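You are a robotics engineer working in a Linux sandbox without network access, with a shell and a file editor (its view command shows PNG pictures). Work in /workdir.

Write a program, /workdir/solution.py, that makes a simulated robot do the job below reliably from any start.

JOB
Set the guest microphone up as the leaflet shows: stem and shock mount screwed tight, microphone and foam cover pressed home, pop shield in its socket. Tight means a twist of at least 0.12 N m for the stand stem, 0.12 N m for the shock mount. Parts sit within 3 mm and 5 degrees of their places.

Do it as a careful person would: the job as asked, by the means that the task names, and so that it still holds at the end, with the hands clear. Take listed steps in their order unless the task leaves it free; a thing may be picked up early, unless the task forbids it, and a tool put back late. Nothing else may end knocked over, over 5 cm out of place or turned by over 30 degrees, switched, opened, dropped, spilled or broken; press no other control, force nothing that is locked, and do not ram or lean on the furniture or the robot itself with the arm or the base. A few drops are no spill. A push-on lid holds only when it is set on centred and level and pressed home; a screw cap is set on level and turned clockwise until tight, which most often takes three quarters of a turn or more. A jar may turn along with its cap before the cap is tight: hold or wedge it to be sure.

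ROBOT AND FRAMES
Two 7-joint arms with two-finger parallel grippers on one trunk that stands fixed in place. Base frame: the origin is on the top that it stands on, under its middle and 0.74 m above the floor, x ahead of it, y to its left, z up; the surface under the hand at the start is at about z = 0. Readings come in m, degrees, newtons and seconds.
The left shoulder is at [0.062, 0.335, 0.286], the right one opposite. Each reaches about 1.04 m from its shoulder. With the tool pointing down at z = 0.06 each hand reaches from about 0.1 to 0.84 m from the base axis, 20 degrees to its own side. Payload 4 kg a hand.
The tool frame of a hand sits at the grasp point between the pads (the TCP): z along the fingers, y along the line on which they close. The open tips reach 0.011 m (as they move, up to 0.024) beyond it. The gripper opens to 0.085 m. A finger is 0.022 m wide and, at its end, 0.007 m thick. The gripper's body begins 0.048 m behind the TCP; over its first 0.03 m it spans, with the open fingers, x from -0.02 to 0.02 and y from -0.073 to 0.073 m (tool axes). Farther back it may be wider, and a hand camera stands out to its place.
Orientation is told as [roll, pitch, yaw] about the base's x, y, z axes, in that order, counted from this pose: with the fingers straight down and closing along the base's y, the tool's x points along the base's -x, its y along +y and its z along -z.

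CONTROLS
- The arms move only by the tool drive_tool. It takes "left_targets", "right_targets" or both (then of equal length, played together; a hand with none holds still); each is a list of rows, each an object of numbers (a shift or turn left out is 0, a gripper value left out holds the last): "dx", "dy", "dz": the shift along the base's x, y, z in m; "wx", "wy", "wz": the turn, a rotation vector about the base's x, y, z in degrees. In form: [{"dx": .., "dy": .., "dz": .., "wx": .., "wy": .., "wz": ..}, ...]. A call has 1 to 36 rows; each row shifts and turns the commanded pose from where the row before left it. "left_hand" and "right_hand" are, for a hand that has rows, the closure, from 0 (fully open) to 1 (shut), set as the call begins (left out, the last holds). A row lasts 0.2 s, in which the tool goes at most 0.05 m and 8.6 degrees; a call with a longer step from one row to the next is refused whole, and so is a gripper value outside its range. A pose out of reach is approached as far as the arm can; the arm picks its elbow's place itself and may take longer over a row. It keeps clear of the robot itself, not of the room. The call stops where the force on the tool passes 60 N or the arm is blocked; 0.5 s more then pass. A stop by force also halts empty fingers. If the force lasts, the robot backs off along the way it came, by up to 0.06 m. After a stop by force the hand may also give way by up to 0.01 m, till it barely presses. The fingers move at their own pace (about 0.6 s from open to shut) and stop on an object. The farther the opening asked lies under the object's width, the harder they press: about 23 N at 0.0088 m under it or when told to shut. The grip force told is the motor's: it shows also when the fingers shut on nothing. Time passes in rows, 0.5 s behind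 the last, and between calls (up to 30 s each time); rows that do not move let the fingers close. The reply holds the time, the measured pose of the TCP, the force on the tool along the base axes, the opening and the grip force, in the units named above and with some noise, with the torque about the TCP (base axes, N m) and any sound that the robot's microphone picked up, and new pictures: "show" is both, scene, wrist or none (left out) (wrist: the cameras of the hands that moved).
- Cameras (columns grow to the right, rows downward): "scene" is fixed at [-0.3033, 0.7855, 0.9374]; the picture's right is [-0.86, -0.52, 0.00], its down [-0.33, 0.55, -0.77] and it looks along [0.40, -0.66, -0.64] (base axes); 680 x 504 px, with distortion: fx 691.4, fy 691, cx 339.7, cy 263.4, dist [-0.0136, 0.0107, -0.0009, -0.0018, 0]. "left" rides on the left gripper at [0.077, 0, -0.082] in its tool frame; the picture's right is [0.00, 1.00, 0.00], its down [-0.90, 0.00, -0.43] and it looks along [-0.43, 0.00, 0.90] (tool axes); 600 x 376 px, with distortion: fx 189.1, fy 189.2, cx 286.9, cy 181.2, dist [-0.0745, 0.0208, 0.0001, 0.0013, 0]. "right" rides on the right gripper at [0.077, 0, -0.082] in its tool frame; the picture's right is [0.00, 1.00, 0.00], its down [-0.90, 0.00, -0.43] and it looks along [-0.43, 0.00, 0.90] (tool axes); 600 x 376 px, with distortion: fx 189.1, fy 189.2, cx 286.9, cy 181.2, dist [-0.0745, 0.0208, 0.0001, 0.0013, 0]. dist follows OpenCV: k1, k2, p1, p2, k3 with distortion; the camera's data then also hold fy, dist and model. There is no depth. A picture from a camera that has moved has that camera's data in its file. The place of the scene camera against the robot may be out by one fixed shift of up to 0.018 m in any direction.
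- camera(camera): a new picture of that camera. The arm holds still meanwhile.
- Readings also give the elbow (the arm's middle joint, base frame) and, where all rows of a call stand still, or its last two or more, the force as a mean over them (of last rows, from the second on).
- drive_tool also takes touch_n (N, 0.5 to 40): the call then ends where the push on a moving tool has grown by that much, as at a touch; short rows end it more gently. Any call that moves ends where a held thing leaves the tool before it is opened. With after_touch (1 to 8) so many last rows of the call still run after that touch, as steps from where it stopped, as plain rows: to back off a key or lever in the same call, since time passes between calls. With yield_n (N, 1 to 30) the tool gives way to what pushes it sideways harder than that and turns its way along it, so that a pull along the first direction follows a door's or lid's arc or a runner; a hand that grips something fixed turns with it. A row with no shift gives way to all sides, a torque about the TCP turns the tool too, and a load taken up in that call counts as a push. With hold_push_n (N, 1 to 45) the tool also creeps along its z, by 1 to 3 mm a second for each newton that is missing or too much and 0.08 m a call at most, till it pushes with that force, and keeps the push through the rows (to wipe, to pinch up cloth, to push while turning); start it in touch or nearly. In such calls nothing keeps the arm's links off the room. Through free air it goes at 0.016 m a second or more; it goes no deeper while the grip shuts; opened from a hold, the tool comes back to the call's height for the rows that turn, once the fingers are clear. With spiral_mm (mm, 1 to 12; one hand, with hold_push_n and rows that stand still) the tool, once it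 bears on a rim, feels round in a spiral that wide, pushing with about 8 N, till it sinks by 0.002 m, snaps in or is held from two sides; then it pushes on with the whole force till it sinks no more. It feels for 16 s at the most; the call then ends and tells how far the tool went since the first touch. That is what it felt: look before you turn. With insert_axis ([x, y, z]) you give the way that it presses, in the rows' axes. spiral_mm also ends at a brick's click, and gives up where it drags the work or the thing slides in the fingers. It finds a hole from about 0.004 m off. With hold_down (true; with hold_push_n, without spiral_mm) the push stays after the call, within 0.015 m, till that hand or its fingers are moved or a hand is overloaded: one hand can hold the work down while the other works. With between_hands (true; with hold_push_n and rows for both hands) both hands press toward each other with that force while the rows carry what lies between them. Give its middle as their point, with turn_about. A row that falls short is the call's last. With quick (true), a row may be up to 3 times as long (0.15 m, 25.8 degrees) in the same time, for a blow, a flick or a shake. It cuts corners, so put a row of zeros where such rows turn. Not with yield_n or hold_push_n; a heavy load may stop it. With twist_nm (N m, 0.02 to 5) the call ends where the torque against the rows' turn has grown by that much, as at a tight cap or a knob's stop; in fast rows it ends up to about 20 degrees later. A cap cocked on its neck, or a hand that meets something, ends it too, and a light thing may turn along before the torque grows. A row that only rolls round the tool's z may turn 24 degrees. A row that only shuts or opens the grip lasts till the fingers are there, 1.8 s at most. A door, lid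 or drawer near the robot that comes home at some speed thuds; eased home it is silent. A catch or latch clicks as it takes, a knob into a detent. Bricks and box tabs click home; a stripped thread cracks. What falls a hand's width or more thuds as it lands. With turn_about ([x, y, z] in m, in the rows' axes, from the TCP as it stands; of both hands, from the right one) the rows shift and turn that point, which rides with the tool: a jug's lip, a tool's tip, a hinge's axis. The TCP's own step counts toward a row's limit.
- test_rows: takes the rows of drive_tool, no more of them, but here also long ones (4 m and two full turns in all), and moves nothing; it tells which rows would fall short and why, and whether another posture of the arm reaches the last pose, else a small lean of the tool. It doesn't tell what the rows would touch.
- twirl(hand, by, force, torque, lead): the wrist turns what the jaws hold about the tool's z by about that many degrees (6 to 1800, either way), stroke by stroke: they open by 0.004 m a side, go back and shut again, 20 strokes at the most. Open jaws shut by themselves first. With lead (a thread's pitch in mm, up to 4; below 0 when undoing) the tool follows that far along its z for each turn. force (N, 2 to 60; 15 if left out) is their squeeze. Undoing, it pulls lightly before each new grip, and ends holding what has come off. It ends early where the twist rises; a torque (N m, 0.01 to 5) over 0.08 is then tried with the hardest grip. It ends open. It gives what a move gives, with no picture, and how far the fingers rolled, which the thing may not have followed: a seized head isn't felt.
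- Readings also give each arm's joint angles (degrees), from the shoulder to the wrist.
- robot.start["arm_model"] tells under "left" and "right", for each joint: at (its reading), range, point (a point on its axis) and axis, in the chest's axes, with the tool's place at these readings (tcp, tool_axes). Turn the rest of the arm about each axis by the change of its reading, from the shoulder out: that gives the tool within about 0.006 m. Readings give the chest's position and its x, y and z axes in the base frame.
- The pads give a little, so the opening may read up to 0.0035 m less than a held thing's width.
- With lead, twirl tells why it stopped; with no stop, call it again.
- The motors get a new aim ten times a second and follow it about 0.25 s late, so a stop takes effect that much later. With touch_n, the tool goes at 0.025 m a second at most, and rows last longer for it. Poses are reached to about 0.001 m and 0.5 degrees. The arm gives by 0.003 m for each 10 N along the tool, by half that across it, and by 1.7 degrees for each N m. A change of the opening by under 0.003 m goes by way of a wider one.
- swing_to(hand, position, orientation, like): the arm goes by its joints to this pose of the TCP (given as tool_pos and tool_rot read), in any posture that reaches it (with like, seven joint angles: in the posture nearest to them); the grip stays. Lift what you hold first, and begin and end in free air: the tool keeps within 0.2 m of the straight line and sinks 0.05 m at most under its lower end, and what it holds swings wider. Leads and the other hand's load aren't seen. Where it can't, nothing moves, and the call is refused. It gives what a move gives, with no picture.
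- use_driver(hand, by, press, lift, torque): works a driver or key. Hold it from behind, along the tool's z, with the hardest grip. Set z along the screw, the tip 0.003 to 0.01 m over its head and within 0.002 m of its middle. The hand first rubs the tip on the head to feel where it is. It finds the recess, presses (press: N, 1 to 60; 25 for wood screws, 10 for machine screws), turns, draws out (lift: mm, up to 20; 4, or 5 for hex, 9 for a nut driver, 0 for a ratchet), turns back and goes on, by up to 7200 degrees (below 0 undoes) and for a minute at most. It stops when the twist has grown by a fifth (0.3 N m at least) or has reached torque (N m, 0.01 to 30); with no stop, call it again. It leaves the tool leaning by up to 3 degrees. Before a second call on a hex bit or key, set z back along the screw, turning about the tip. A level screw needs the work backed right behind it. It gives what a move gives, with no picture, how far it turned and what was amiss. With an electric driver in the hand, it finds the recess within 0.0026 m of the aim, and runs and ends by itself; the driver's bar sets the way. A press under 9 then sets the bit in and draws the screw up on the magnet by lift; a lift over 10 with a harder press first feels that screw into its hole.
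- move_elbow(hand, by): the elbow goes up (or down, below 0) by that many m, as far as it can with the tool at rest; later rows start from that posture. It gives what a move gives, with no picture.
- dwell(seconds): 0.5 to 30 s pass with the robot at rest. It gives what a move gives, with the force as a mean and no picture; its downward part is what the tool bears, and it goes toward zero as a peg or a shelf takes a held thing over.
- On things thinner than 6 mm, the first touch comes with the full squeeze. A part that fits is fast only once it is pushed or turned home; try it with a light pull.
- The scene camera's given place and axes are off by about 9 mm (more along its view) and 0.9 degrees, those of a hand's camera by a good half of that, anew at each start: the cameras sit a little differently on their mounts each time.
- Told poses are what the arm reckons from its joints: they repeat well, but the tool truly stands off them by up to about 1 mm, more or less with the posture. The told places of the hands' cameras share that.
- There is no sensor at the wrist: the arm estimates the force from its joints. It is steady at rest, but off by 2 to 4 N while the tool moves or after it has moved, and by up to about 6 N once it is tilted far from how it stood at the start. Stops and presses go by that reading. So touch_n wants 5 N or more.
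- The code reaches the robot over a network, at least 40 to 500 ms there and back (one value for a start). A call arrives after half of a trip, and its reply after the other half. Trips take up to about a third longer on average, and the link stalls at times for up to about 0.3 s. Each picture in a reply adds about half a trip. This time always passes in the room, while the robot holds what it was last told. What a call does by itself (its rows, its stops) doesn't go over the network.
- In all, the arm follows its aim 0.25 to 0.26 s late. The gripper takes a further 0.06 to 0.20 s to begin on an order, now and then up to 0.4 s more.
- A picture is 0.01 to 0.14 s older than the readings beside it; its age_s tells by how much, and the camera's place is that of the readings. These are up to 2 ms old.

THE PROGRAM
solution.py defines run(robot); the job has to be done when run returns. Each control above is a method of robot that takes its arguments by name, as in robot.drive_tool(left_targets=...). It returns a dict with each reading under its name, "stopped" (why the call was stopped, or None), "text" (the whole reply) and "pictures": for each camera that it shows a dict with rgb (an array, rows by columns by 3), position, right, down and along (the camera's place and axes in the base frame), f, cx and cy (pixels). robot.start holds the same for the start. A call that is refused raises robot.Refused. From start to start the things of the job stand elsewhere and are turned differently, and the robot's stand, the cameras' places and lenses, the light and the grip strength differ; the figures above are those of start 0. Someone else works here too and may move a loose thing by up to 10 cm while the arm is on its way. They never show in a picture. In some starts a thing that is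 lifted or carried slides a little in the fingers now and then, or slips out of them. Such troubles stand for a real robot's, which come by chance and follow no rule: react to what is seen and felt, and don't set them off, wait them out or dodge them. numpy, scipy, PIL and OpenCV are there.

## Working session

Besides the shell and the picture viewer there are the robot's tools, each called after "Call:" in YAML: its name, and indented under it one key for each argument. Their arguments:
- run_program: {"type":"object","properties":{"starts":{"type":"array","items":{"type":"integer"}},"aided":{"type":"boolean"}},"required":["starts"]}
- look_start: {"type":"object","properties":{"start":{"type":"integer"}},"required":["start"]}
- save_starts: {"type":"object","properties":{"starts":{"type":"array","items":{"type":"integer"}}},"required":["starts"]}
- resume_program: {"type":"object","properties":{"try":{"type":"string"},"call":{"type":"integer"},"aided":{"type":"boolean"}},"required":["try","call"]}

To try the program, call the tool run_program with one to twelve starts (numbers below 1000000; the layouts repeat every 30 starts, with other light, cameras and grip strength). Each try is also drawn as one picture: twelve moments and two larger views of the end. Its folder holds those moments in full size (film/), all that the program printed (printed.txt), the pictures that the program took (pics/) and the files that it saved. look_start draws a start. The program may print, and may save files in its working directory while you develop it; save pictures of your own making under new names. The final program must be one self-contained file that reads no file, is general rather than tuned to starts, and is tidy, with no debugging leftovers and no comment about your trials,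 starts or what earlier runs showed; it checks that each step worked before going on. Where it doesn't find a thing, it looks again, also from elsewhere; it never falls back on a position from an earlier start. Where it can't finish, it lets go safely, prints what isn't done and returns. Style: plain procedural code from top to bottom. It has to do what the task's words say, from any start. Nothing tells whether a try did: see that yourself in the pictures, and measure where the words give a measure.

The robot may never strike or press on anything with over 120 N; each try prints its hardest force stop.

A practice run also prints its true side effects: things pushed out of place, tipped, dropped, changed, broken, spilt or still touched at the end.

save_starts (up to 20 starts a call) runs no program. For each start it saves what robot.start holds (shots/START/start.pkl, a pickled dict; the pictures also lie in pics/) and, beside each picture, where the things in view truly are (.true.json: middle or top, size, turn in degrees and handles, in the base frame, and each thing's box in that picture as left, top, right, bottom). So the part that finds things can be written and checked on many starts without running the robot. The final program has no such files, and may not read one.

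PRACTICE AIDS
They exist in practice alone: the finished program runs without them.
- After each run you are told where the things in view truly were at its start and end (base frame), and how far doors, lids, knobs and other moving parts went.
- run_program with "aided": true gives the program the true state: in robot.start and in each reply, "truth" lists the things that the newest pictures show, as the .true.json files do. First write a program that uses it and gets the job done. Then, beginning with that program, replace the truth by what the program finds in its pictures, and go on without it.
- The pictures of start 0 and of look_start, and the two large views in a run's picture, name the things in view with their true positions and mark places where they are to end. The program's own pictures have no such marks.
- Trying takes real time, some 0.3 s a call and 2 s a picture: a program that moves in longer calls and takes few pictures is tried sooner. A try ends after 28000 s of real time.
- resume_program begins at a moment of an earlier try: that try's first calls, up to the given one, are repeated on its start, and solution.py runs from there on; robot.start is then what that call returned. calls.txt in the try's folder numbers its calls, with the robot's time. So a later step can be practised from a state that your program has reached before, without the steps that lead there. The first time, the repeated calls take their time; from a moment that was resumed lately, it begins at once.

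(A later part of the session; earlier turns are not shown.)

```bash
cd /workdir && cat src/60_handling.py
```

```text
# ---------------------------------------------------------------- taking and setting down

PLAY = 0.016


def grasp_of(hand, name, thing, pose, width):
    """How a part sits in the hand that shuts on it at this pose."""
    axes = tool_axes(pose)
    return SimpleNamespace(hand=hand, name=name, width=width, base=(thing.base - pose[:3]) @ axes, axes=axes.T @ thing.axes)


def pose_for(grasp, thing, turn=0.0):
    """The pose of the hand that holds its part like the thing, turned about the vertical through its lower end."""
    axes = spin(2, turn) @ thing.axes @ grasp.axes.T
    return pose_of(thing.base - axes @ grasp.base, axes)


def clearing(grasp):
    """How far the open hand must draw back along its fingers to be clear of the part."""
    balls = balls_of(grasp.name, grasp)
    between = balls[np.abs(balls[:, 0]) < 0.03]
    return tip_reach(grasp.width + PLAY) + 0.016 - lowest(between)


def room_to_work(grasp, pose, obstacles):
    """The least room of the open hand at the pose and on its way there."""
    body = hand_balls(grasp.width + PLAY)
    if lowest(body[body[:, 2] < -0.04], pose) < 0.008:
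        return -1.0
    room = 1.0
    for back in np.linspace(0, clearing(grasp), 3):
        room = min(room, room_at(grasp.hand, backed_off(pose, back), body, obstacles)) if room > 0 else room
    return room


def grip_poses(name, thing):
    """Poses with the fingers across the part and clear of what it rests on, each with the width they take."""
    by_shaft = name == "shield" and not stands(thing)
    twists = (0, 180) if by_shaft else (90, 270) if name == "shield" else range(0, 360, 15)
    support = lowest(balls_of(name, thing))
    for height, width in SHAFT_GRIPS if by_shaft else [(PARTS[name].grip, PARTS[name].width)]:
        fingers = hand_balls(width)
        fingers = fingers[fingers[:, 2] > -0.04]
        for twist, lean in itertools.product(twists, range(-180, 180, 15)):
            axes = thing.axes @ tool_axes([0, 0, 0, twist, lean, 0])
            if axes[2, 2] < -0.4 and abs(axes[2, 1]) < 0.55:
                pose = pose_of(thing.base + height * thing.axes[:, 2], axes)
                lift = max(support + 0.002 - lowest(fingers, pose), 0)
                if lift < tip_reach(width) - 0.004:
                    yield raised(pose, lift), width


def grasps(job, name, thing, hands):
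    """The ways to take a resting part, the easiest first."""
    options = []
    for hand in hands:
        obstacles = obstacle_balls(job, hand, leave_out=[name])
        for pose, width in grip_poses(name, thing):
            grasp = grasp_of(hand, name, thing, pose, width)
            room = room_to_work(grasp, pose, obstacles)
            if room > 0.002 and room_between(hand_balls(width + PLAY), balls_of(name, grasp)) > 0:
                arm = posture(hand, pose)
                grasp.cost = (slant_of(pose) + abs(pose[5]) + 12 * (hand != job.busy) + 1500 * max(0.02 - room, 0)
                              + 0.02 * abs(wrap(pose[3] - job.aim[hand][3])) + 0.02 * abs(arm.joints[6]) - 500 * width)
                options.append(grasp)
    return sorted(options, key=lambda grasp: grasp.cost)


def free_spots(job, name, hands, around):
    """Bare places on the table within easy reach of the hands, the roomy and near ones first."""
    cells = FLOOR[::7, ::7][job.table[::7, ::7] > 0.08]
    for hand in hands:
        out = np.linalg.norm((cells - shoulder(hand))[:, :2], axis=1)
        cells = cells[(out > 0.28) & (out < 0.66)]
    obstacles = obstacle_balls(job, hands[0], leave_out=[name])
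    low = obstacles[obstacles[:, 2] < 0.28]
    room = (cdist(cells[:, :2], low[:, :2]) - low[:, 3]).min(axis=1, initial=1)
    cost = 0.1 * np.linalg.norm((cells - around)[:, :2], axis=1) - np.minimum(room, 0.1)
    return [cells[k] for k in np.argsort(cost)[:30] if room[k] > thickness_of(name) + 0.02]


def resting_places(job, grasp, lying):
    """Where the held part can be set down, standing or lying, for a hand that can fit it: (thing, pose) pairs."""
    name = grasp.name
    obstacles = {hand: obstacle_balls(job, hand, leave_out=[name]) for hand in SIDE}
    fitters = [hand for hand in SIDE if can_fit(job, top_grasp(hand, name), margin=0.008)] or [grasp.hand]
    if name == "shield":
        fitters = [OTHER[hand] for hand in fitters]
    around = job.things[name].base if name in job.things else job.aim[grasp.hand][:3]
    for fitter in sorted(fitters, key=lambda hand: hand != grasp.hand):
        from_above = top_grasp(fitter, name)
        for spot in free_spots(job, name, [grasp.hand, fitter], around):
            standing = [thing_at(spot, yaw) for yaw in range(0, 360, 20)]
            if not any(room_to_work(from_above, pose_for(from_above, thing), obstacles[fitter]) > 0.02 for thing in standing):
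                continue
            options = []
            for thing in lying_at(grasp, spot) if lying else standing:
                pose, around_hand = pose_for(grasp, thing), obstacles[grasp.hand]
                room = min(room_to_work(grasp, pose, around_hand), room_between(balls_of(name, thing), around_hand))
                if room > 0.012 and lowest(hand_balls(grasp.width), pose) > 0.001:
                    options.append((min(room, 0.04) - 0.00005 * abs(wrap(pose[3] - job.aim[grasp.hand][3])), thing, pose))
            for _, thing, pose in sorted(options, key=lambda option: -option[0])[:2]:
                yield thing, pose


def lying_at(grasp, spot):
    """The held part lying on a spot in all headings, rolled so that the fingers close level."""
    name, closing = grasp.name, bearing(grasp.axes[1])
    for yaw, roll in itertools.product(range(0, 360, 30), (90 - closing, 270 - closing)):
        yield thing_at(spot + thickness_of(name) * UP - key_height(name) * heading(yaw), yaw, 90, roll)


def top_grasp(hand, name, twist=90, lean=0):
    """The upright part held from above."""
    return grasp_of(hand, name, thing_at([0, 0, 0]), np.array([0, 0, PARTS[name].grip, twist, lean, 0]), PARTS[name].width)


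def meetings(job, grasp):
    """Where the shield, held by its shaft, can be passed to the other hand: the giver's pose and the taker's grasp."""
    if grasp.width == PARTS["shield"].width:
        return
    giver, taker = grasp.hand, OTHER[grasp.hand]
    takes = (top_grasp(taker, "shield", twist, lean) for lean in (0, 15, -15, 30, -30, 45, -45) for twist in (90, 270))
    takes = [take for take in takes if can_fit(job, take, margin=0.004)][:4]
    obstacles = {hand: obstacle_balls(job, hand, leave_out=["shield"]) for hand in SIDE}
    body = np.vstack([hand_balls(grasp.width + PLAY), balls_of("shield", grasp)])
    for z, x, y, tilt, take in itertools.product((0.24, 0.32, 0.4), (0.28, 0.22, 0.35), (0.05, -0.03, 0.13), (45, 60), takes):
        thing = thing_at([0, 0, 0], 90 * SIDE[taker], tilt, 180 * (grasp.axes[2, 0] < 0))
        thing.base = np.array([x, y * SIDE[taker], z]) - DISC_HEIGHT * thing.axes[:, 2]
        pose = pose_for(grasp, thing)
        if all(room_at(giver, backed_off(pose, back), body, obstacles[giver]) > 0.035 for back in (0, 0.04)):
            around = np.vstack([obstacles[taker], arm_at(giver, pose, grasp.width + PLAY)])
            if all(room_to_work(take, backed_off(pose_for(take, thing), back), around) > 0.02 for back in (0, 0.03)):
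                yield pose, take


def useful_grasps(job, name):
    """Grasps with which the part can be fitted; else stood up or brought nearer; else laid down handier."""
    options = grasps(job, name, job.things[name], SIDE)
    tests = [lambda grasp: can_fit(job, grasp, margin=0.005, either_way=False), lambda grasp: can_fit(job, grasp, margin=0.005),
             lambda grasp: any(meetings(job, grasp) if name == "shield" else resting_places(job, grasp, lying=False)),
             lambda grasp: any(resting_places(job, grasp, lying=True))]
    for test in tests:
        verdicts = {}
        for grasp in options:
            kind = (grasp.hand, *np.round([*grasp.base, *grasp.axes[:, 2], *grasp.axes[:, 0] * (name == "shield")], 2))
            if kind not in verdicts:
                verdicts[kind] = test(grasp)
            if verdicts[kind]:
                yield grasp


def take(job, name, close_view):
    """Grips the part, after a last look from just above it, and lifts it."""
    def approach(grasp):
        employ(job, grasp.hand)
        set_fingers(job, grasp.hand, grasp.width + PLAY)
        travel(job, grasp.hand, backed_off(pose_for(grasp, job.things[name]), clearing(grasp)))
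        return grasp

    grasp = first_that_works(approach, useful_grasps(job, name), tries=6)
    hand, view = grasp.hand, take_view(job, grasp.hand)
    thing = refine(job, [close_view] * (close_view.hand == hand) + [view], name, job.things[name], reaches=(4, 2, 1.5))
    if thing.quality < 0.7 * SURE[name]:
        raise Setback(f"the {name} is no longer where it was")
    job.things[name] = thing
    job.held = close_on(job, grasp, thing)
    del job.things[name]
    move(job, hand, raised(job.aim[hand], 0.045), 0.008)


def close_on(job, grasp, thing):
    """Feels the open hand forward round the part and shuts it; gives the grasp that came of it."""
    hand, name, pose = grasp.hand, grasp.name, pose_for(grasp, thing)
    move(job, hand, backed_off(pose, clearing(grasp)))
    reply = drive(job, hand, straight(job.aim[hand], pose, 0.005), touch_n=9)
    if reply["stopped"] and np.linalg.norm(job.aim[hand][:3] - pose[:3]) > 0.004:
        move(job, hand, backed_off(pose, clearing(grasp)))
        raise Setback(f"the fingers met something on the way to the {name}")
    if reply["stopped"]:
        move(job, hand, backed_off(job.aim[hand], 0.002))
    grasp = grasp_of(hand, name, thing, where(job, hand), grasp.width)
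    if abs(set_fingers(job, hand, 0) - grasp.width) > 0.004:
        draw_back(job, grasp)
        raise Setback(f"the fingers did not get hold of the {name}")
    centre_between_fingers(grasp)
    return grasp


def centre_between_fingers(grasp):
    """The flat pads bring the part's axis into the plane between them."""
    gripped = grasp.base - (grasp.base @ grasp.axes[:, 2]) * grasp.axes[:, 2]
    across = np.abs(grasp.axes[1]).argmax() if grasp.name == "shield" else None
    now = grasp.axes[:, across] * np.sign(grasp.axes[1, across]) if across is not None else \
        unit(np.array([0, 1, 0]) - grasp.axes[1, 2] * grasp.axes[:, 2])
    turn = Rotation.from_rotvec(np.cross(now, [0, 1, 0])).as_matrix()
    grasp.base, grasp.axes = gripped * [1, 0, 1] + turn @ (grasp.base - gripped), turn @ grasp.axes


def draw_back(job, grasp):
    """Opens the fingers and draws them back clear of the part."""
    set_fingers(job, grasp.hand, grasp.width + PLAY)
    move(job, grasp.hand, backed_off(job.aim[grasp.hand], clearing(grasp)), 0.01)


def let_go(job, thing):
    """Leaves the held part resting as the thing does."""
    grasp, job.held = job.held, None
    job.things[grasp.name] = thing
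    draw_back(job, grasp)


def hand_over(job):
    """Passes the shield from the hand that holds its shaft to the other, which takes it by the disc."""
    given = job.held

    def offer(meeting):
        travel(job, given.hand, meeting[0])
        return meeting[1]

    take = first_that_works(offer, meetings(job, given))
    job.waiting = given.hand
    try:
        employ(job, take.hand)
        set_fingers(job, take.hand, 0.04)
        for back in (0.03, 0.0):
            travel(job, take.hand, backed_off(pose_for(take, held_thing(job)), clearing(take) + back), reset=False)
            if not fit_held(job, take_view(job, take.hand)):
                raise Setback("the shield does not show in the other hand")
        job.held = close_on(job, take, held_thing(job))
        job.waiting = take.hand
        draw_back(job, given)
    finally:
        park(job, OTHER[job.waiting])


def set_down(job):
    """Puts the held part on a free spot: standing if the hand can, else lying."""
    grasp, hand = job.held, job.held.hand
    fit_held(job, take_view(job, hand))

    def hover(place):
        travel(job, hand, raised(place[1], 0.035))
        return place[0]

    places = (resting_places(job, grasp, lying) for lying in ([True] if grasp.name == "shield" else [False, True]))
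    thing = first_that_works(hover, itertools.chain.from_iterable(places), tries=8)
    fit_held(job, take_view(job, hand))
    pose = pose_for(grasp, thing)
    move(job, hand, raised(pose, 0.012), 0.01)
    drive(job, hand, straight(job.aim[hand], raised(pose, -0.0012), 0.0015), touch_n=6)
    let_go(job, thing)


def fetch(job, name):
    """Ends with the part held so that it can be fitted, after setting it down and taking it anew if need be."""
    for _ in range(6):
        if not job.held:
            take(job, name, locate(job, name))
        if can_fit(job, job.held):
            return
        if name == "shield" and any(meetings(job, job.held)):
            hand_over(job)
        else:
            set_down(job)
    raise Setback(f"the {name} could not be taken in a way that fits")
```

```bash
cd /workdir && cat src/70_fitting.py
```

```text
# ---------------------------------------------------------------- fitting a part to the stand

TIGHT = 0.2
PITCH, THREAD = 0.0015, 1440
SEARCH = np.vstack([np.zeros((1, 3)), 0.0016 * ring(6), 0.0032 * ring(12)])


def rooms_at_seat(job, grasp, turns):
    """The hand's room with its part on the seat, for each of some turns about the vertical."""
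    seat = seat_of(job, grasp.name)
    obstacles = obstacle_balls(job, grasp.hand, leave_out=[grasp.name] + job.on_stand * (grasp.name != "shield"))
    return {turn: room_to_work(grasp, pose_for(grasp, seat, turn), obstacles) for turn in turns}


def awkwardness(job, grasp, turn):
    """How far a turn at the seat is from the hand as it stands, and from the middle of the wrist's range."""
    pose = pose_for(grasp, seat_of(job, grasp.name), turn)
    return 0.1 * abs(posture(grasp.hand, pose).joints[6]) + 0.05 * abs(wrap(pose[3] - job.aim[grasp.hand][3]))


def fitting_turns(job, grasp, margin=0.0, either_way=True):
    """Turns about the vertical with which the hand can bring its part to the seat, the best first."""
    if slant_of(pose_for(grasp, seat_of(job, grasp.name))) > 55 or grasp.width != PARTS[grasp.name].width:
        return []
    if grasp.name == "shield":
        rooms = rooms_at_seat(job, grasp, (0, 180) if either_way else (0,))
        return [turn for turn in rooms if rooms[turn] > margin - 0.001]
    rooms = rooms_at_seat(job, grasp, range(0, 360, 10))
    return sorted((turn for turn in rooms if rooms[turn] > 0.008 + margin),
                  key=lambda turn: awkwardness(job, grasp, turn) - 1000 * min(rooms[turn], 0.04))


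def can_fit(job, grasp, margin=0.0, either_way=True):
    return bool(fitting_turns(job, grasp, margin, either_way))


def strokes(job, grasp):
    """Turns at the seat from which the hand can go on clockwise, each with how far; the best first."""
    rooms = rooms_at_seat(job, grasp, range(0, 360, 10))
    sweeps = {turn: next((sweep for sweep in range(0, 170, 10) if rooms[(turn - sweep) % 360] < 0.016), 170) - 10 for turn in rooms}
    turns = sorted((turn for turn in sweeps if sweeps[turn] >= 40), key=lambda turn: awkwardness(job, grasp, turn) - sweeps[turn])
    return [(turn, sweeps[turn]) for turn in turns]


def over_seat(job, grasp, turn, height, seat=None):
    """The hand's pose with the lower end of its part at a height over the seat."""
    seat = seat or seat_of(job, grasp.name)
    return raised(pose_for(grasp, seat, turn), height - seat.base[2])


def sighting_poses(job, grasp):
    """Poses beside the seat from which the camera looks down on it past the held part."""
    body, obstacles = body_of(job, grasp.hand), obstacle_balls(job, grasp.hand)
    for turn in fitting_turns(job, grasp)[::1 if grasp.name == "shield" else 3]:
        hover = over_seat(job, grasp, turn, PARTS[grasp.name].rim + 0.03)
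        for aside in (0.06, 0.03, 0.0):
            pose = hover - [*(aside * tool_axes(hover)[:, 0] * [1, 1, 0]), 0, 0, 0]
            if aside == 0 or room_at(grasp.hand, pose, body, obstacles) > 0.018:
                yield pose
                break


def nearest_turn(job, grasp):
    """The fitting turn that takes the least turning of the hand as it stands."""
    turns = fitting_turns(job, grasp)
    if not turns:
        raise Setback(f"the {grasp.name} cannot be fitted as it is held")
    seat = seat_of(job, grasp.name)
    return min(turns, key=lambda turn: abs(wrap(pose_for(grasp, seat, turn)[3] - job.aim[grasp.hand][3])))


def line_up(job):
    """Brings the held part just over its seat; measures both, and gives the seat and the hand's turn."""
    grasp, hand, name = job.held, job.held.hand, job.held.name
    for _ in range(4):
        expected = job.things["foot"]
        foot, first = find_stand(job, hand, sighting_poses(job, grasp))
        if gap(foot.base, expected.base) > 0.01:
            continue
        fit_held(job, first)
        turn = nearest_turn(job, grasp)
        travel(job, hand, over_seat(job, grasp, turn, PARTS[name].rim + 0.016))
        second = take_view(job, hand)
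        if not stand_in(job, second) or gap(job.things["foot"].base, foot.base) > 0.003:
            continue
        set_stand(job, refine(job, [first, second], "foot", foot, reaches=(2, 1.5)))
        seat = seat_of(job, name)
        if name in ("mic", "foam"):
            below = job.on_stand[-1]
            top = refine(job, [second, first], below, job.things[below], reaches=(3, 1.5))
            if top.quality > SURE[below] and gap(top.base, seat.base) < 0.003:
                seat.base[:2] = top.base[:2]
        if fit_held(job, second):
            return seat, nearest_turn(job, grasp)
    raise Setback(f"the {name} could not be lined up")


def feel_in(job, seat, turn):
    """Lowers the held part lightly at the seat, then at points round it, until it goes in."""
    grasp, hand, part = job.held, job.held.hand, PARTS[job.held.name]
    for offset in SEARCH:
        above = over_seat(job, grasp, turn, part.rim + 0.003, seat) + [*offset, 0, 0, 0]
        settle(job, hand, above)
        depth = part.rim + 0.003 - part.bite + 0.0035
        drive(job, hand, straight(job.aim[hand], raised(job.aim[hand], -depth), 0.0012), touch_n=6)
        if held_thing(job).base[2] < part.bite:
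            job.on_stand.append(grasp.name)
            return
        move(job, hand, raised(job.aim[hand], above[2] - job.aim[hand][2]), 0.005)
    raise Setback(f"the {grasp.name} did not go in")


def press_home(job):
    """Pushes the held part down until it snaps in or stands firm, and lets go. Tells whether it snapped."""
    grasp, hand, part = job.held, job.held.hand, PARTS[job.held.name]
    deepest = job.aim[hand][2] - held_thing(job).base[2] + part.seat - (0.006 if grasp.name == "shield" else 0.014)
    job.heard = ""
    for push in (7, 11) if grasp.name == "shield" else (12, 18, 26):
        drive(job, hand, straight(job.aim[hand], raised(job.aim[hand], deepest - job.aim[hand][2]), 0.0012), touch_n=push)
        if held_thing(job).base[2] < part.seat + 0.002 and (grasp.name == "shield" or "snap" in job.heard):
            break
    let_go(job, seat_of(job, grasp.name))
    return "snap" in job.heard


def hover_over(job, name):
    """Brings a hand just over a part on the stand; gives its grasp, turn and stroke, and the part's height."""
    def approach(hand):
        grasp = top_grasp(hand, name)
        ways = strokes(job, grasp) if name in SCREWED else [(turn, 0) for turn in fitting_turns(job, grasp)]
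        if not ways:
            raise Setback(f"the {name} is out of reach")
        if hand != job.busy:
            find_stand(job, hand, viewpoints(job, hand, "foot"))
        set_fingers(job, hand, grasp.width + PLAY)
        travel(job, hand, backed_off(over_seat(job, grasp, ways[0][0], PARTS[name].rim), clearing(grasp)))
        return grasp, *ways[0]

    for _ in range(3):
        expected = job.things["foot"]
        grasp, turn, sweep = first_that_works(approach, sorted(SIDE, key=lambda hand: hand != job.busy))
        height = seen_height(job, grasp.hand, name)
        if gap(job.things["foot"].base, expected.base) < 0.005:
            return grasp, turn, sweep, height
    raise Setback("the stand keeps moving")


def screw_tight(job, name):
    """Turns the part that sits on its stud clockwise, in strokes that keep clear of everything, until it is tight."""
    grasp, turn, sweep, _ = hover_over(job, name)
    hand, stops = grasp.hand, 0
    try:
        for _ in range(2200 // sweep + 2):
            left = max(THREAD - job.turned.get(name, 0), 0) / 360 * PITCH
            start = over_seat(job, grasp, turn, PARTS[name].seat + left)
            roll_back(job, hand, start[3])
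            move(job, hand, start, 0.015)
            reply = command(job, "twirl", hand=hand, by=sweep, force=20, torque=TIGHT, lead=1000 * PITCH)
            job.turned[name] = job.turned.get(name, 0) + reply["fingers rolled"]
            stops = stops + 1 if "torque asked for" in (reply["stopped"] or "") else 0
            if stops >= 2 and abs(wrap(start[3] - job.aim[hand][3])) < 30:
                return
        raise Setback(f"the {name} does not get tight")
    finally:
        draw_back(job, grasp)


def roll_back(job, hand, yaw):
    """Turns the upright hand about its own axis to a yaw."""
    turn = wrap(yaw - job.aim[hand][3])
    follow(job, hand, list(np.linspace(job.aim[hand], job.aim[hand] + [0, 0, 0, turn, 0, 0], int(abs(turn) / 14) + 2)))


def grip_again(job, name):
    """Takes hold again of a part that is on the stand but not yet home."""
    grasp, turn, _, height = hover_over(job, name)
    settle(job, grasp.hand, over_seat(job, grasp, turn, height))
    set_fingers(job, grasp.hand, 0)
    job.held = grasp
    del job.things[name]


def seen_height(job, hand, name):
    """The height of the lower end of a part on the stand, as the hand sees it; a part that is gone is loose again."""
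    view = take_view(job, hand)
    if not stand_in(job, view):
        raise Setback("the stand is not where it was")
    seat, part = seat_of(job, name), PARTS[name]
    freedom = (0.0005, 0.0005, 0.004, 0, 0, 0) if name != "shield" else (0.001, 0.001, 0.004, 1, 1, 2)
    fits = [fit_outline([view], name, SimpleNamespace(base=seat.base + rise * UP, axes=seat.axes), freedom, np.zeros((0, 4)))
            for rise in np.arange(0, part.rim - part.seat + 0.002, 0.005)]
    fit = max(fits, key=lambda fit: fit.match[0] - 2 * abs(fit.base[2] - seat.base[2]))
    if fit.match[0] < 0.35:
        job.on_stand.remove(name)
        job.things[name] = thing_at(seat.base * [1, 1, 0])
        raise Setback(f"the {name} is not on the stand")
    return fit.base[2]


def install(job, name):
    """One go at a step of the leaflet, from wherever the last go left it."""
    if name not in job.on_stand:
        job.turned[name] = 0
        fetch(job, name)
        feel_in(job, *line_up(job))
        if name in SCREWED:
            let_go(job, seat_of(job, name))
    elif name not in SCREWED:
        grip_again(job, name)
    if name in SCREWED:
        screw_tight(job, name)
        felt_home = job.turned[name] > 0.85 * THREAD
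    else:
        felt_home = press_home(job)
    if seen_height(job, job.busy, name) > PARTS[name].seat + (0.006 if felt_home else 0.003):
        raise Setback(f"the {name} is not home")


def regain_footing(job, slipped):
    """After a setback: notes where a part that has left the fingers is to be sought, and gets the hand clear."""
    grasp = job.held
    if grasp and grasp.name in job.on_stand:
        let_go(job, seat_of(job, grasp.name))
    elif slipped:
        job.things[grasp.name] = thing_at(middle_of(grasp.name, held_thing(job)) * [1, 1, 0])
        job.held = None
        set_fingers(job, grasp.hand, grasp.width + PLAY)
    if grasp:
        move(job, grasp.hand, raised(job.aim[grasp.hand], 0.02), 0.01)


def clear_away(job):
    """Sets down what is still held and takes the hand up, away from the work."""
    with contextlib.suppress(Setback):
        try:
            if job.held:
                set_down(job)
        except Slip:
            job.held = None
    with contextlib.suppress(Setback, Slip):
        if job.busy:
            travel(job, job.busy, park_poses(job.busy)[0])


def run(robot):
    job = SimpleNamespace(robot=robot, now=robot.start, heard="", busy=None, waiting=None, parked=set(), held=None, things={}, on_stand=[],
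                          turned={}, ruled_out={}, corrections={}, table_shades={}, table=None, wood=None, leaflet=None,
                          boards=np.zeros((0, 4)), wall=np.zeros((0, 4)), shield_front=heading(0))
    job.aim = {hand: where(job, hand) for hand in SIDE}
    to_do = list(PARTS)[1:]
    try:
        unfold(job)
        take_stock(job)
        setbacks = 0
        while to_do:
            try:
                install(job, to_do[0])
                to_do, setbacks = to_do[1:], 0
            except (Setback, Slip) as setback:
                setbacks += 1
                with contextlib.suppress(Setback, Slip):
                    regain_footing(job, isinstance(setback, Slip))
                if setbacks == 10:
                    raise
    except (Setback, Slip) as setback:
        print(f"Not done: {', '.join(to_do)} ({setback}).")
    clear_away(job)
```

```bash
cd /workdir && cat src/40_cameras.py src/44_outlines.py
```

```text
# ---------------------------------------------------------------- cameras

CAMERA_PLACE = np.array([0.077, 0, -0.082])
OPPONENT_COLOURS = np.array([[0.33, 0.34, 0.33], [1.5, -1.5, 0.0], [1.0, 1.0, -2.0]], np.float32)
LOG_COLOURS = np.array([[0.33, 0.34, 0.33], [1.0, -1.0, 0.0], [0.0, 1.0, -1.0]], np.float32)


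def take_view(job, hand):
    """A picture of the hand's camera, taken at rest, with the robot as it stood."""
    picture = hold(job, hand, show="wrist")["pictures"][hand]
    lens = SimpleNamespace(focal=np.array([picture["f"], picture["fy"]]), middle=np.array([picture["cx"], picture["cy"]]),
                           dist=np.array(picture["dist"], float))
    view = SimpleNamespace(hand=hand, rgb=np.asarray(picture["rgb"], np.uint8), lens=lens, tool=where(job, hand),
                           told_place=np.array(picture["position"], float),
                           told_axes=np.column_stack([picture["right"], picture["down"], picture["along"]]),
                           robot=np.vstack([fixed_balls(), arm_balls(job, "left"), arm_balls(job, "right")]))
    return develop(job, view)


def develop(job, view):
    """Adds what the searches need: the corrected camera, the colours, and where the robot is not in the way."""
    aim_camera(view, job.corrections.get(view.hand, np.zeros(6)))
    blurred = cv2.GaussianBlur(view.rgb.astype(np.float32), (0, 0), 0.7)
    view.smooth = blurred @ OPPONENT_COLOURS.T
    height, width = blurred.shape[:2]
    coarse = np.stack(np.meshgrid(np.arange(1.5, width, 4), np.arange(1.5, height, 4)), axis=-1)
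    flat = cv2.undistortPoints(((coarse - view.lens.middle) / view.lens.focal).reshape(-1, 1, 2), np.eye(3), view.lens.dist)
    rays = np.column_stack([flat[:, 0], np.ones(len(flat))]) @ view.axes.T
    blocked = hidden(view.place, view.place + 2 * rays, view.robot + [0, 0, 0, 0.003]).reshape(coarse.shape[:2])
    view.clear = cv2.resize(1 - blocked.astype(np.float32), (width, height))
    shade = np.log(blurred + 3) @ LOG_COLOURS.T
    if view.hand not in job.table_shades:
        pixels = project(view, floor_grid((0.05, 0.4), (-0.3, 0.3), 0.015)).reshape(-1, 2)
        shades = sample(shade, pixels[sample(view.clear, pixels) > 0.9])
        alike = cdist(*[shades / [0.2, 0.025, 0.025]] * 2) < 1
        job.table_shades[view.hand] = np.median(shades[alike[alike.sum(axis=1).argmax()]], axis=0)
    view.shade = shade - job.table_shades[view.hand]
    return view


def likeness(shades, colour):
    """From 0 to 1, how well shades agree with a named colour."""
    low, high = np.array(COLOURS[colour], np.float32).T
    return np.clip(0.5 + np.minimum(shades - low, high - shades) / np.float32([0.3, 0.04, 0.05]), 0, 1).min(axis=-1)


def floor_grid(xs, ys, step):
    x, y = np.meshgrid(np.arange(*xs, step), np.arange(*ys, step))
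    return np.stack([x, y, 0 * x], axis=-1)


def hidden(eye, points, balls):
    """Which points have a ball between them and the eye; the balls round the eye itself don't count."""
    balls = balls[np.linalg.norm(balls[:, :3] - eye, axis=1) > balls[:, 3] + 0.005]
    sight, centres = points - eye, balls[:, :3] - eye
    ahead = unit(sight) @ centres.T
    along = np.clip(ahead, 0, np.linalg.norm(sight, axis=1, keepdims=True))
    return ((centres**2).sum(axis=1) - 2 * along * ahead + along**2 < balls[:, 3] ** 2).any(axis=1)


def viewpoints(job, hand, name, earlier=(), above=0.05):
    """Poses for a close look at a thing, best first; turned away from the earlier ones if any are given."""
    thing = job.things[name]
    point, top = middle_of(name, thing), balls_of(name, thing)[:, 2].max()
    body, obstacles = body_of(job, hand), obstacle_balls(job, hand)
    screens = obstacle_balls(job, hand, leave_out=[name] + job.on_stand * (name == "foot"))
    screens = screens[screens[:, 2] > 0.045]
    options = []
    for yaw, rise, back in itertools.product(range(0, 360, 30), np.arange(above, 0.36, 0.045), (-0.02, 0.025, 0.05, 0.077, 0.12)):
        spot = point + (CAMERA_PLACE[0] - back) * heading(yaw)
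        cost = rise + 0.5 * abs(back - 0.025) + 0.0001 * abs(wrap(yaw - job.aim[hand][3]))
        cost += sum(0.12 * max(1 - abs(wrap(yaw - other[3])) / 100, 0) for other in earlier)
        options.append((cost, np.array([spot[0], spot[1], top + rise, yaw, 0, 0])))
    for _, pose in sorted(options, key=lambda option: option[0]):
        eye = pose[:3] + tool_axes(pose) @ CAMERA_PLACE
        if (lowest(body, pose) > 0.04 and room_at(hand, pose, body, obstacles) > 0.025
                and not hidden(eye, point + 0.012 * ring(4), screens).any()):
            yield pose


def first_that_works(action, options, tries=4):
    """Does the action with one option after the other until it meets no setback."""
    setback = Setback("no way to do it within reach")
    for option in itertools.islice(options, tries):
        try:
            return action(option)
        except Setback as latest:
            setback = latest
    raise setback


def look_from(job, hand, poses):
    def look(pose):
        travel(job, hand, pose)
        return take_view(job, hand)
    return first_that_works(look, poses)


def aim_camera(view, correction):
    """Sets the view's place and axes: those told, corrected by a shift and a turn in the camera's own frame."""
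    view.place = view.told_place + view.told_axes @ correction[:3]
    view.axes = view.told_axes @ Rotation.from_rotvec(correction[3:]).as_matrix()
    return view


def project(view, points):
    """Pixels of points; those behind the camera or far outside its field come out far off the picture."""
    local = (points - view.place) @ view.axes
    depth = np.maximum(local[..., 2], 1e-4)
    x, y = local[..., 0] / depth, local[..., 1] / depth
    k1, k2, p1, p2, k3 = view.lens.dist
    square = np.minimum(x * x + y * y, 6.0)
    scale = 1 + square * (k1 + square * (k2 + square * k3))
    bent = np.stack([x * scale + 2 * p1 * x * y + p2 * (square + 2 * x * x),
                     y * scale + 2 * p2 * x * y + p1 * (square + 2 * y * y)], axis=-1)
    return np.where(square[..., None] < 6, bent * view.lens.focal + view.lens.middle, -1000.0)


def sample(image, pixels, outside=0.0):
    """The image's values at pixels of any array shape, interpolated."""
    flat = pixels.reshape(-1, 2).astype(np.float32)
    padded = np.resize(flat, (len(flat) // 1000 + 1, 1000, 2))
    values = cv2.remap(image, padded, None, cv2.INTER_LINEAR, borderValue=(outside,) * 4)
    return values.reshape(-1, *image.shape[2:])[:len(flat)].reshape(*pixels.shape[:-1], *image.shape[2:])
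# ---------------------------------------------------------------- fitting outlines


@functools.cache
def pieces_of(name):
    """Convex point sets in the part's frame, each with whether it is a flat mark that shows from above."""
    pieces = [(np.vstack([ring(72) * radius + z * UP for z, radius in section]), False)
              for section in PARTS[name].sections]
    if name in ("foot", "stem"):
        pieces.append((ring(48) * 0.005 + length_of(name) * UP, True))
    if name == "stem":
        pieces.append((ring(72) * 0.011 + 0.06 * UP, True))
    if name == "foot":
        corners = np.array([[1, 1], [1, -1], [-1, -1], [-1, 1]])
        for half, levels, marked in ((SOCKET_HALF, (0.002, SOCKET_TOP), False), (SLOT_HALF, (SOCKET_TOP,), True)):
            pieces.append((np.array([[SOCKET_OUT + x, y, z] for x, y in corners * half for z in levels]), marked))
    if name == "shield":
        rim = ring(72)[:, [2, 0, 1]] * DISC_RADIUS + DISC_HEIGHT * UP
        pieces.append((np.vstack([rim + [x, 0, 0] for x in (-DISC_HALF, DISC_HALF)]), False))
    return pieces


def outline(view, name, thing, most=200):
    """Points along the part's outline in a view (in the part's frame), and the outward normals in the picture."""
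    def flatten(points):
        local = (points @ thing.axes.T + thing.base - view.place) @ view.axes
        return local[:, :2] / np.maximum(local[:, 2:], 0.01) * view.lens.focal

    loops = []
    from_above = unit(view.place - thing.base - length_of(name) * thing.axes[:, 2]) @ thing.axes[:, 2] > 0.3
    for points, marked in pieces_of(name):
        if marked and not from_above:
            continue
        order = cv2.convexHull(flatten(points).astype(np.float32), clockwise=False, returnPoints=False)[:, 0]
        loops.append((points[np.append(order, order[0])], marked))
    spacing = max(2.0, max(cv2.arcLength(flatten(loop).astype(np.float32), False) for loop, _ in loops) / most)
    kept, ahead = [], []
    for loop, marked in loops:
        lengths = np.append(0, np.cumsum(np.linalg.norm(np.diff(flatten(loop), axis=0), axis=1)))
        stations = np.linspace(0, lengths[-1], int(lengths[-1] / spacing) + 2, endpoint=False) + 0.5
        points, beyond = (np.column_stack([np.interp(stations + step, lengths, loop[:, i], period=lengths[-1])
                                           for i in range(3)]) for step in (0, 0.2))
        shows = np.ones(len(points), bool)
        for other, _ in loops:
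            if other is not loop and not marked:
                corners = flatten(other)
                inward = unit(np.diff(corners, axis=0)) @ [[0, 1], [-1, 0]]
                shows &= (flatten(points) @ inward.T - (corners[:-1] * inward).sum(axis=1)).min(axis=1) < -1.0
        kept.append(points[shows])
        ahead.append(beyond[shows])
    points, beyond = np.vstack(kept), np.vstack(ahead)
    step = pixels_of(view, thing, beyond) - pixels_of(view, thing, points)
    return points, step @ [[0, -1], [1, 0]] / (np.linalg.norm(step, axis=1, keepdims=True) + 1e-9)


def pixels_of(view, thing, points):
    return project(view, points @ thing.axes.T + thing.base)


def find_edges(view, name, thing, reach, screens):
    """For the visible outline points, the nearest clear edge across the outline within reach pixels."""
    points, normals = outline(view, name, thing)
    pixels = pixels_of(view, thing, points)
    seen = ((pixels > 4) & (pixels < np.array(view.rgb.shape[1::-1]) - 5)).all(axis=1)
    seen &= ~hidden(view.place, points @ thing.axes.T + thing.base, screens)
    points, normals, pixels = points[seen], normals[seen], pixels[seen]
    offsets = np.arange(-reach - 1.5, reach + 1.6, 0.5)
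    across = pixels[:, None] + offsets[:, None] * normals[:, None]
    along = normals[:, None, ::-1] * [1, -1]
    colours = np.mean([sample(view.smooth, across + shift * along) for shift in (-1.2, 0, 1.2)], axis=0)
    slope = np.linalg.norm(colours[:, 4:] - colours[:, :-4], axis=2)
    offsets = offsets[2:-2]
    peaks = (slope[:, 1:-1] >= slope[:, :-2]) & (slope[:, 1:-1] > slope[:, 2:])
    merit = peaks * np.sqrt(slope[:, 1:-1]) * np.exp(-0.5 * (offsets[1:-1] / reach) ** 2)
    rows, best = np.arange(len(points)), merit.argmax(axis=1) + 1
    before, peak, after = (slope[rows, best + k] for k in (-1, 0, 1))
    offset = offsets[best] + np.clip(0.25 * (before - after) / np.minimum(before - 2 * peak + after, -1e-6), -0.25, 0.25)
    weight = np.clip((peak - 4) / 14, 0, 1) * (merit.max(axis=1) > 0)
    return SimpleNamespace(points=points, normals=normals, targets=pixels + offset[:, None] * normals, weight=weight,
                           share=seen.mean())


def misfit(view, thing, edges):
    return ((pixels_of(view, thing, edges.points) - edges.targets) * edges.normals).sum(axis=1)


def nudged(name, thing, change, frame):
    """The thing shifted, and turned about its middle, by a change given in the frame's axes."""
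    turn = Rotation.from_rotvec(frame @ change[3:]).as_matrix()
    middle = middle_of(name, thing)
    return SimpleNamespace(base=middle + turn @ (thing.base - middle) + frame @ change[:3], axes=turn @ thing.axes)


def robust_solution(residuals, start):
    return least_squares(residuals, start, loss="cauchy", diff_step=None, max_nfev=12).x


def fit_outline(views, name, thing, freedom, screens, frame=np.eye(3), reaches=(6, 3, 1.5)):
    """Moves a thing until its outline lies on the edges in the views; gives it and the share that does.

    freedom tells how far it may be expected to shift (m) and turn (degrees) along the frame's axes.
    """
    freedom = np.array([*freedom[:3], *np.radians(freedom[3:])])
    change, fitted = np.zeros(6), thing
    for reach in reaches:
        found = [(view, find_edges(view, name, fitted, reach, np.vstack([view.robot, screens]))) for view in views]

        def residuals(values):
            trial = nudged(name, thing, values * freedom, frame)
            return np.concatenate([values] + [edges.weight * misfit(view, trial, edges) / (0.25 * reach + 0.2)
                                              for view, edges in found])

        change = robust_solution(residuals, change)
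        fitted = nudged(name, thing, change * freedom, frame)
    fitted.match = [float(((np.abs(misfit(view, fitted, edges)) < 1) * (edges.weight > 0.2)).sum()
                          / max(len(edges.weight), 12)) for view, edges in found]
    return fitted


def fit_camera(groups, screens, slack=0.02):
    """The correction of one hand camera that makes the foot's outline agree in all views.

    Each group is a place of the foot with the views taken while it stood there.
    """
    camera_freedom = np.array([0.004] * 3 + [np.radians(0.5)] * 3)
    foot_freedom = np.array([slack, slack, 0, 0, 0, 0.1])

    def unpack(values):
        feet = [nudged("foot", foot, values[6 * k + 6:6 * k + 12] * foot_freedom, np.eye(3)) for k, (foot, _) in enumerate(groups)]
        return [(aim_camera(view, values[:6] * camera_freedom), foot) for foot, (_, views) in zip(feet, groups) for view in views]

    values = np.zeros(6 + 6 * len(groups))
    for reach in (12, 6, 3, 1.5, 1.5):
        found = [find_edges(view, "foot", foot, reach, np.vstack([view.robot, screens])) for view, foot in unpack(values)]

        def residuals(trial):
            return np.concatenate([trial] + [edges.weight * misfit(view, foot, edges) / (0.25 * reach + 0.2)
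                                             for (view, foot), edges in zip(unpack(trial), found)])

        values = robust_solution(residuals, values)
    errors = np.concatenate([misfit(view, foot, edges)[edges.weight > 0.2] for (view, foot), edges in zip(unpack(values), found)])
    return values[:6] * camera_freedom, float(np.mean(np.abs(errors) < 0.7))
```

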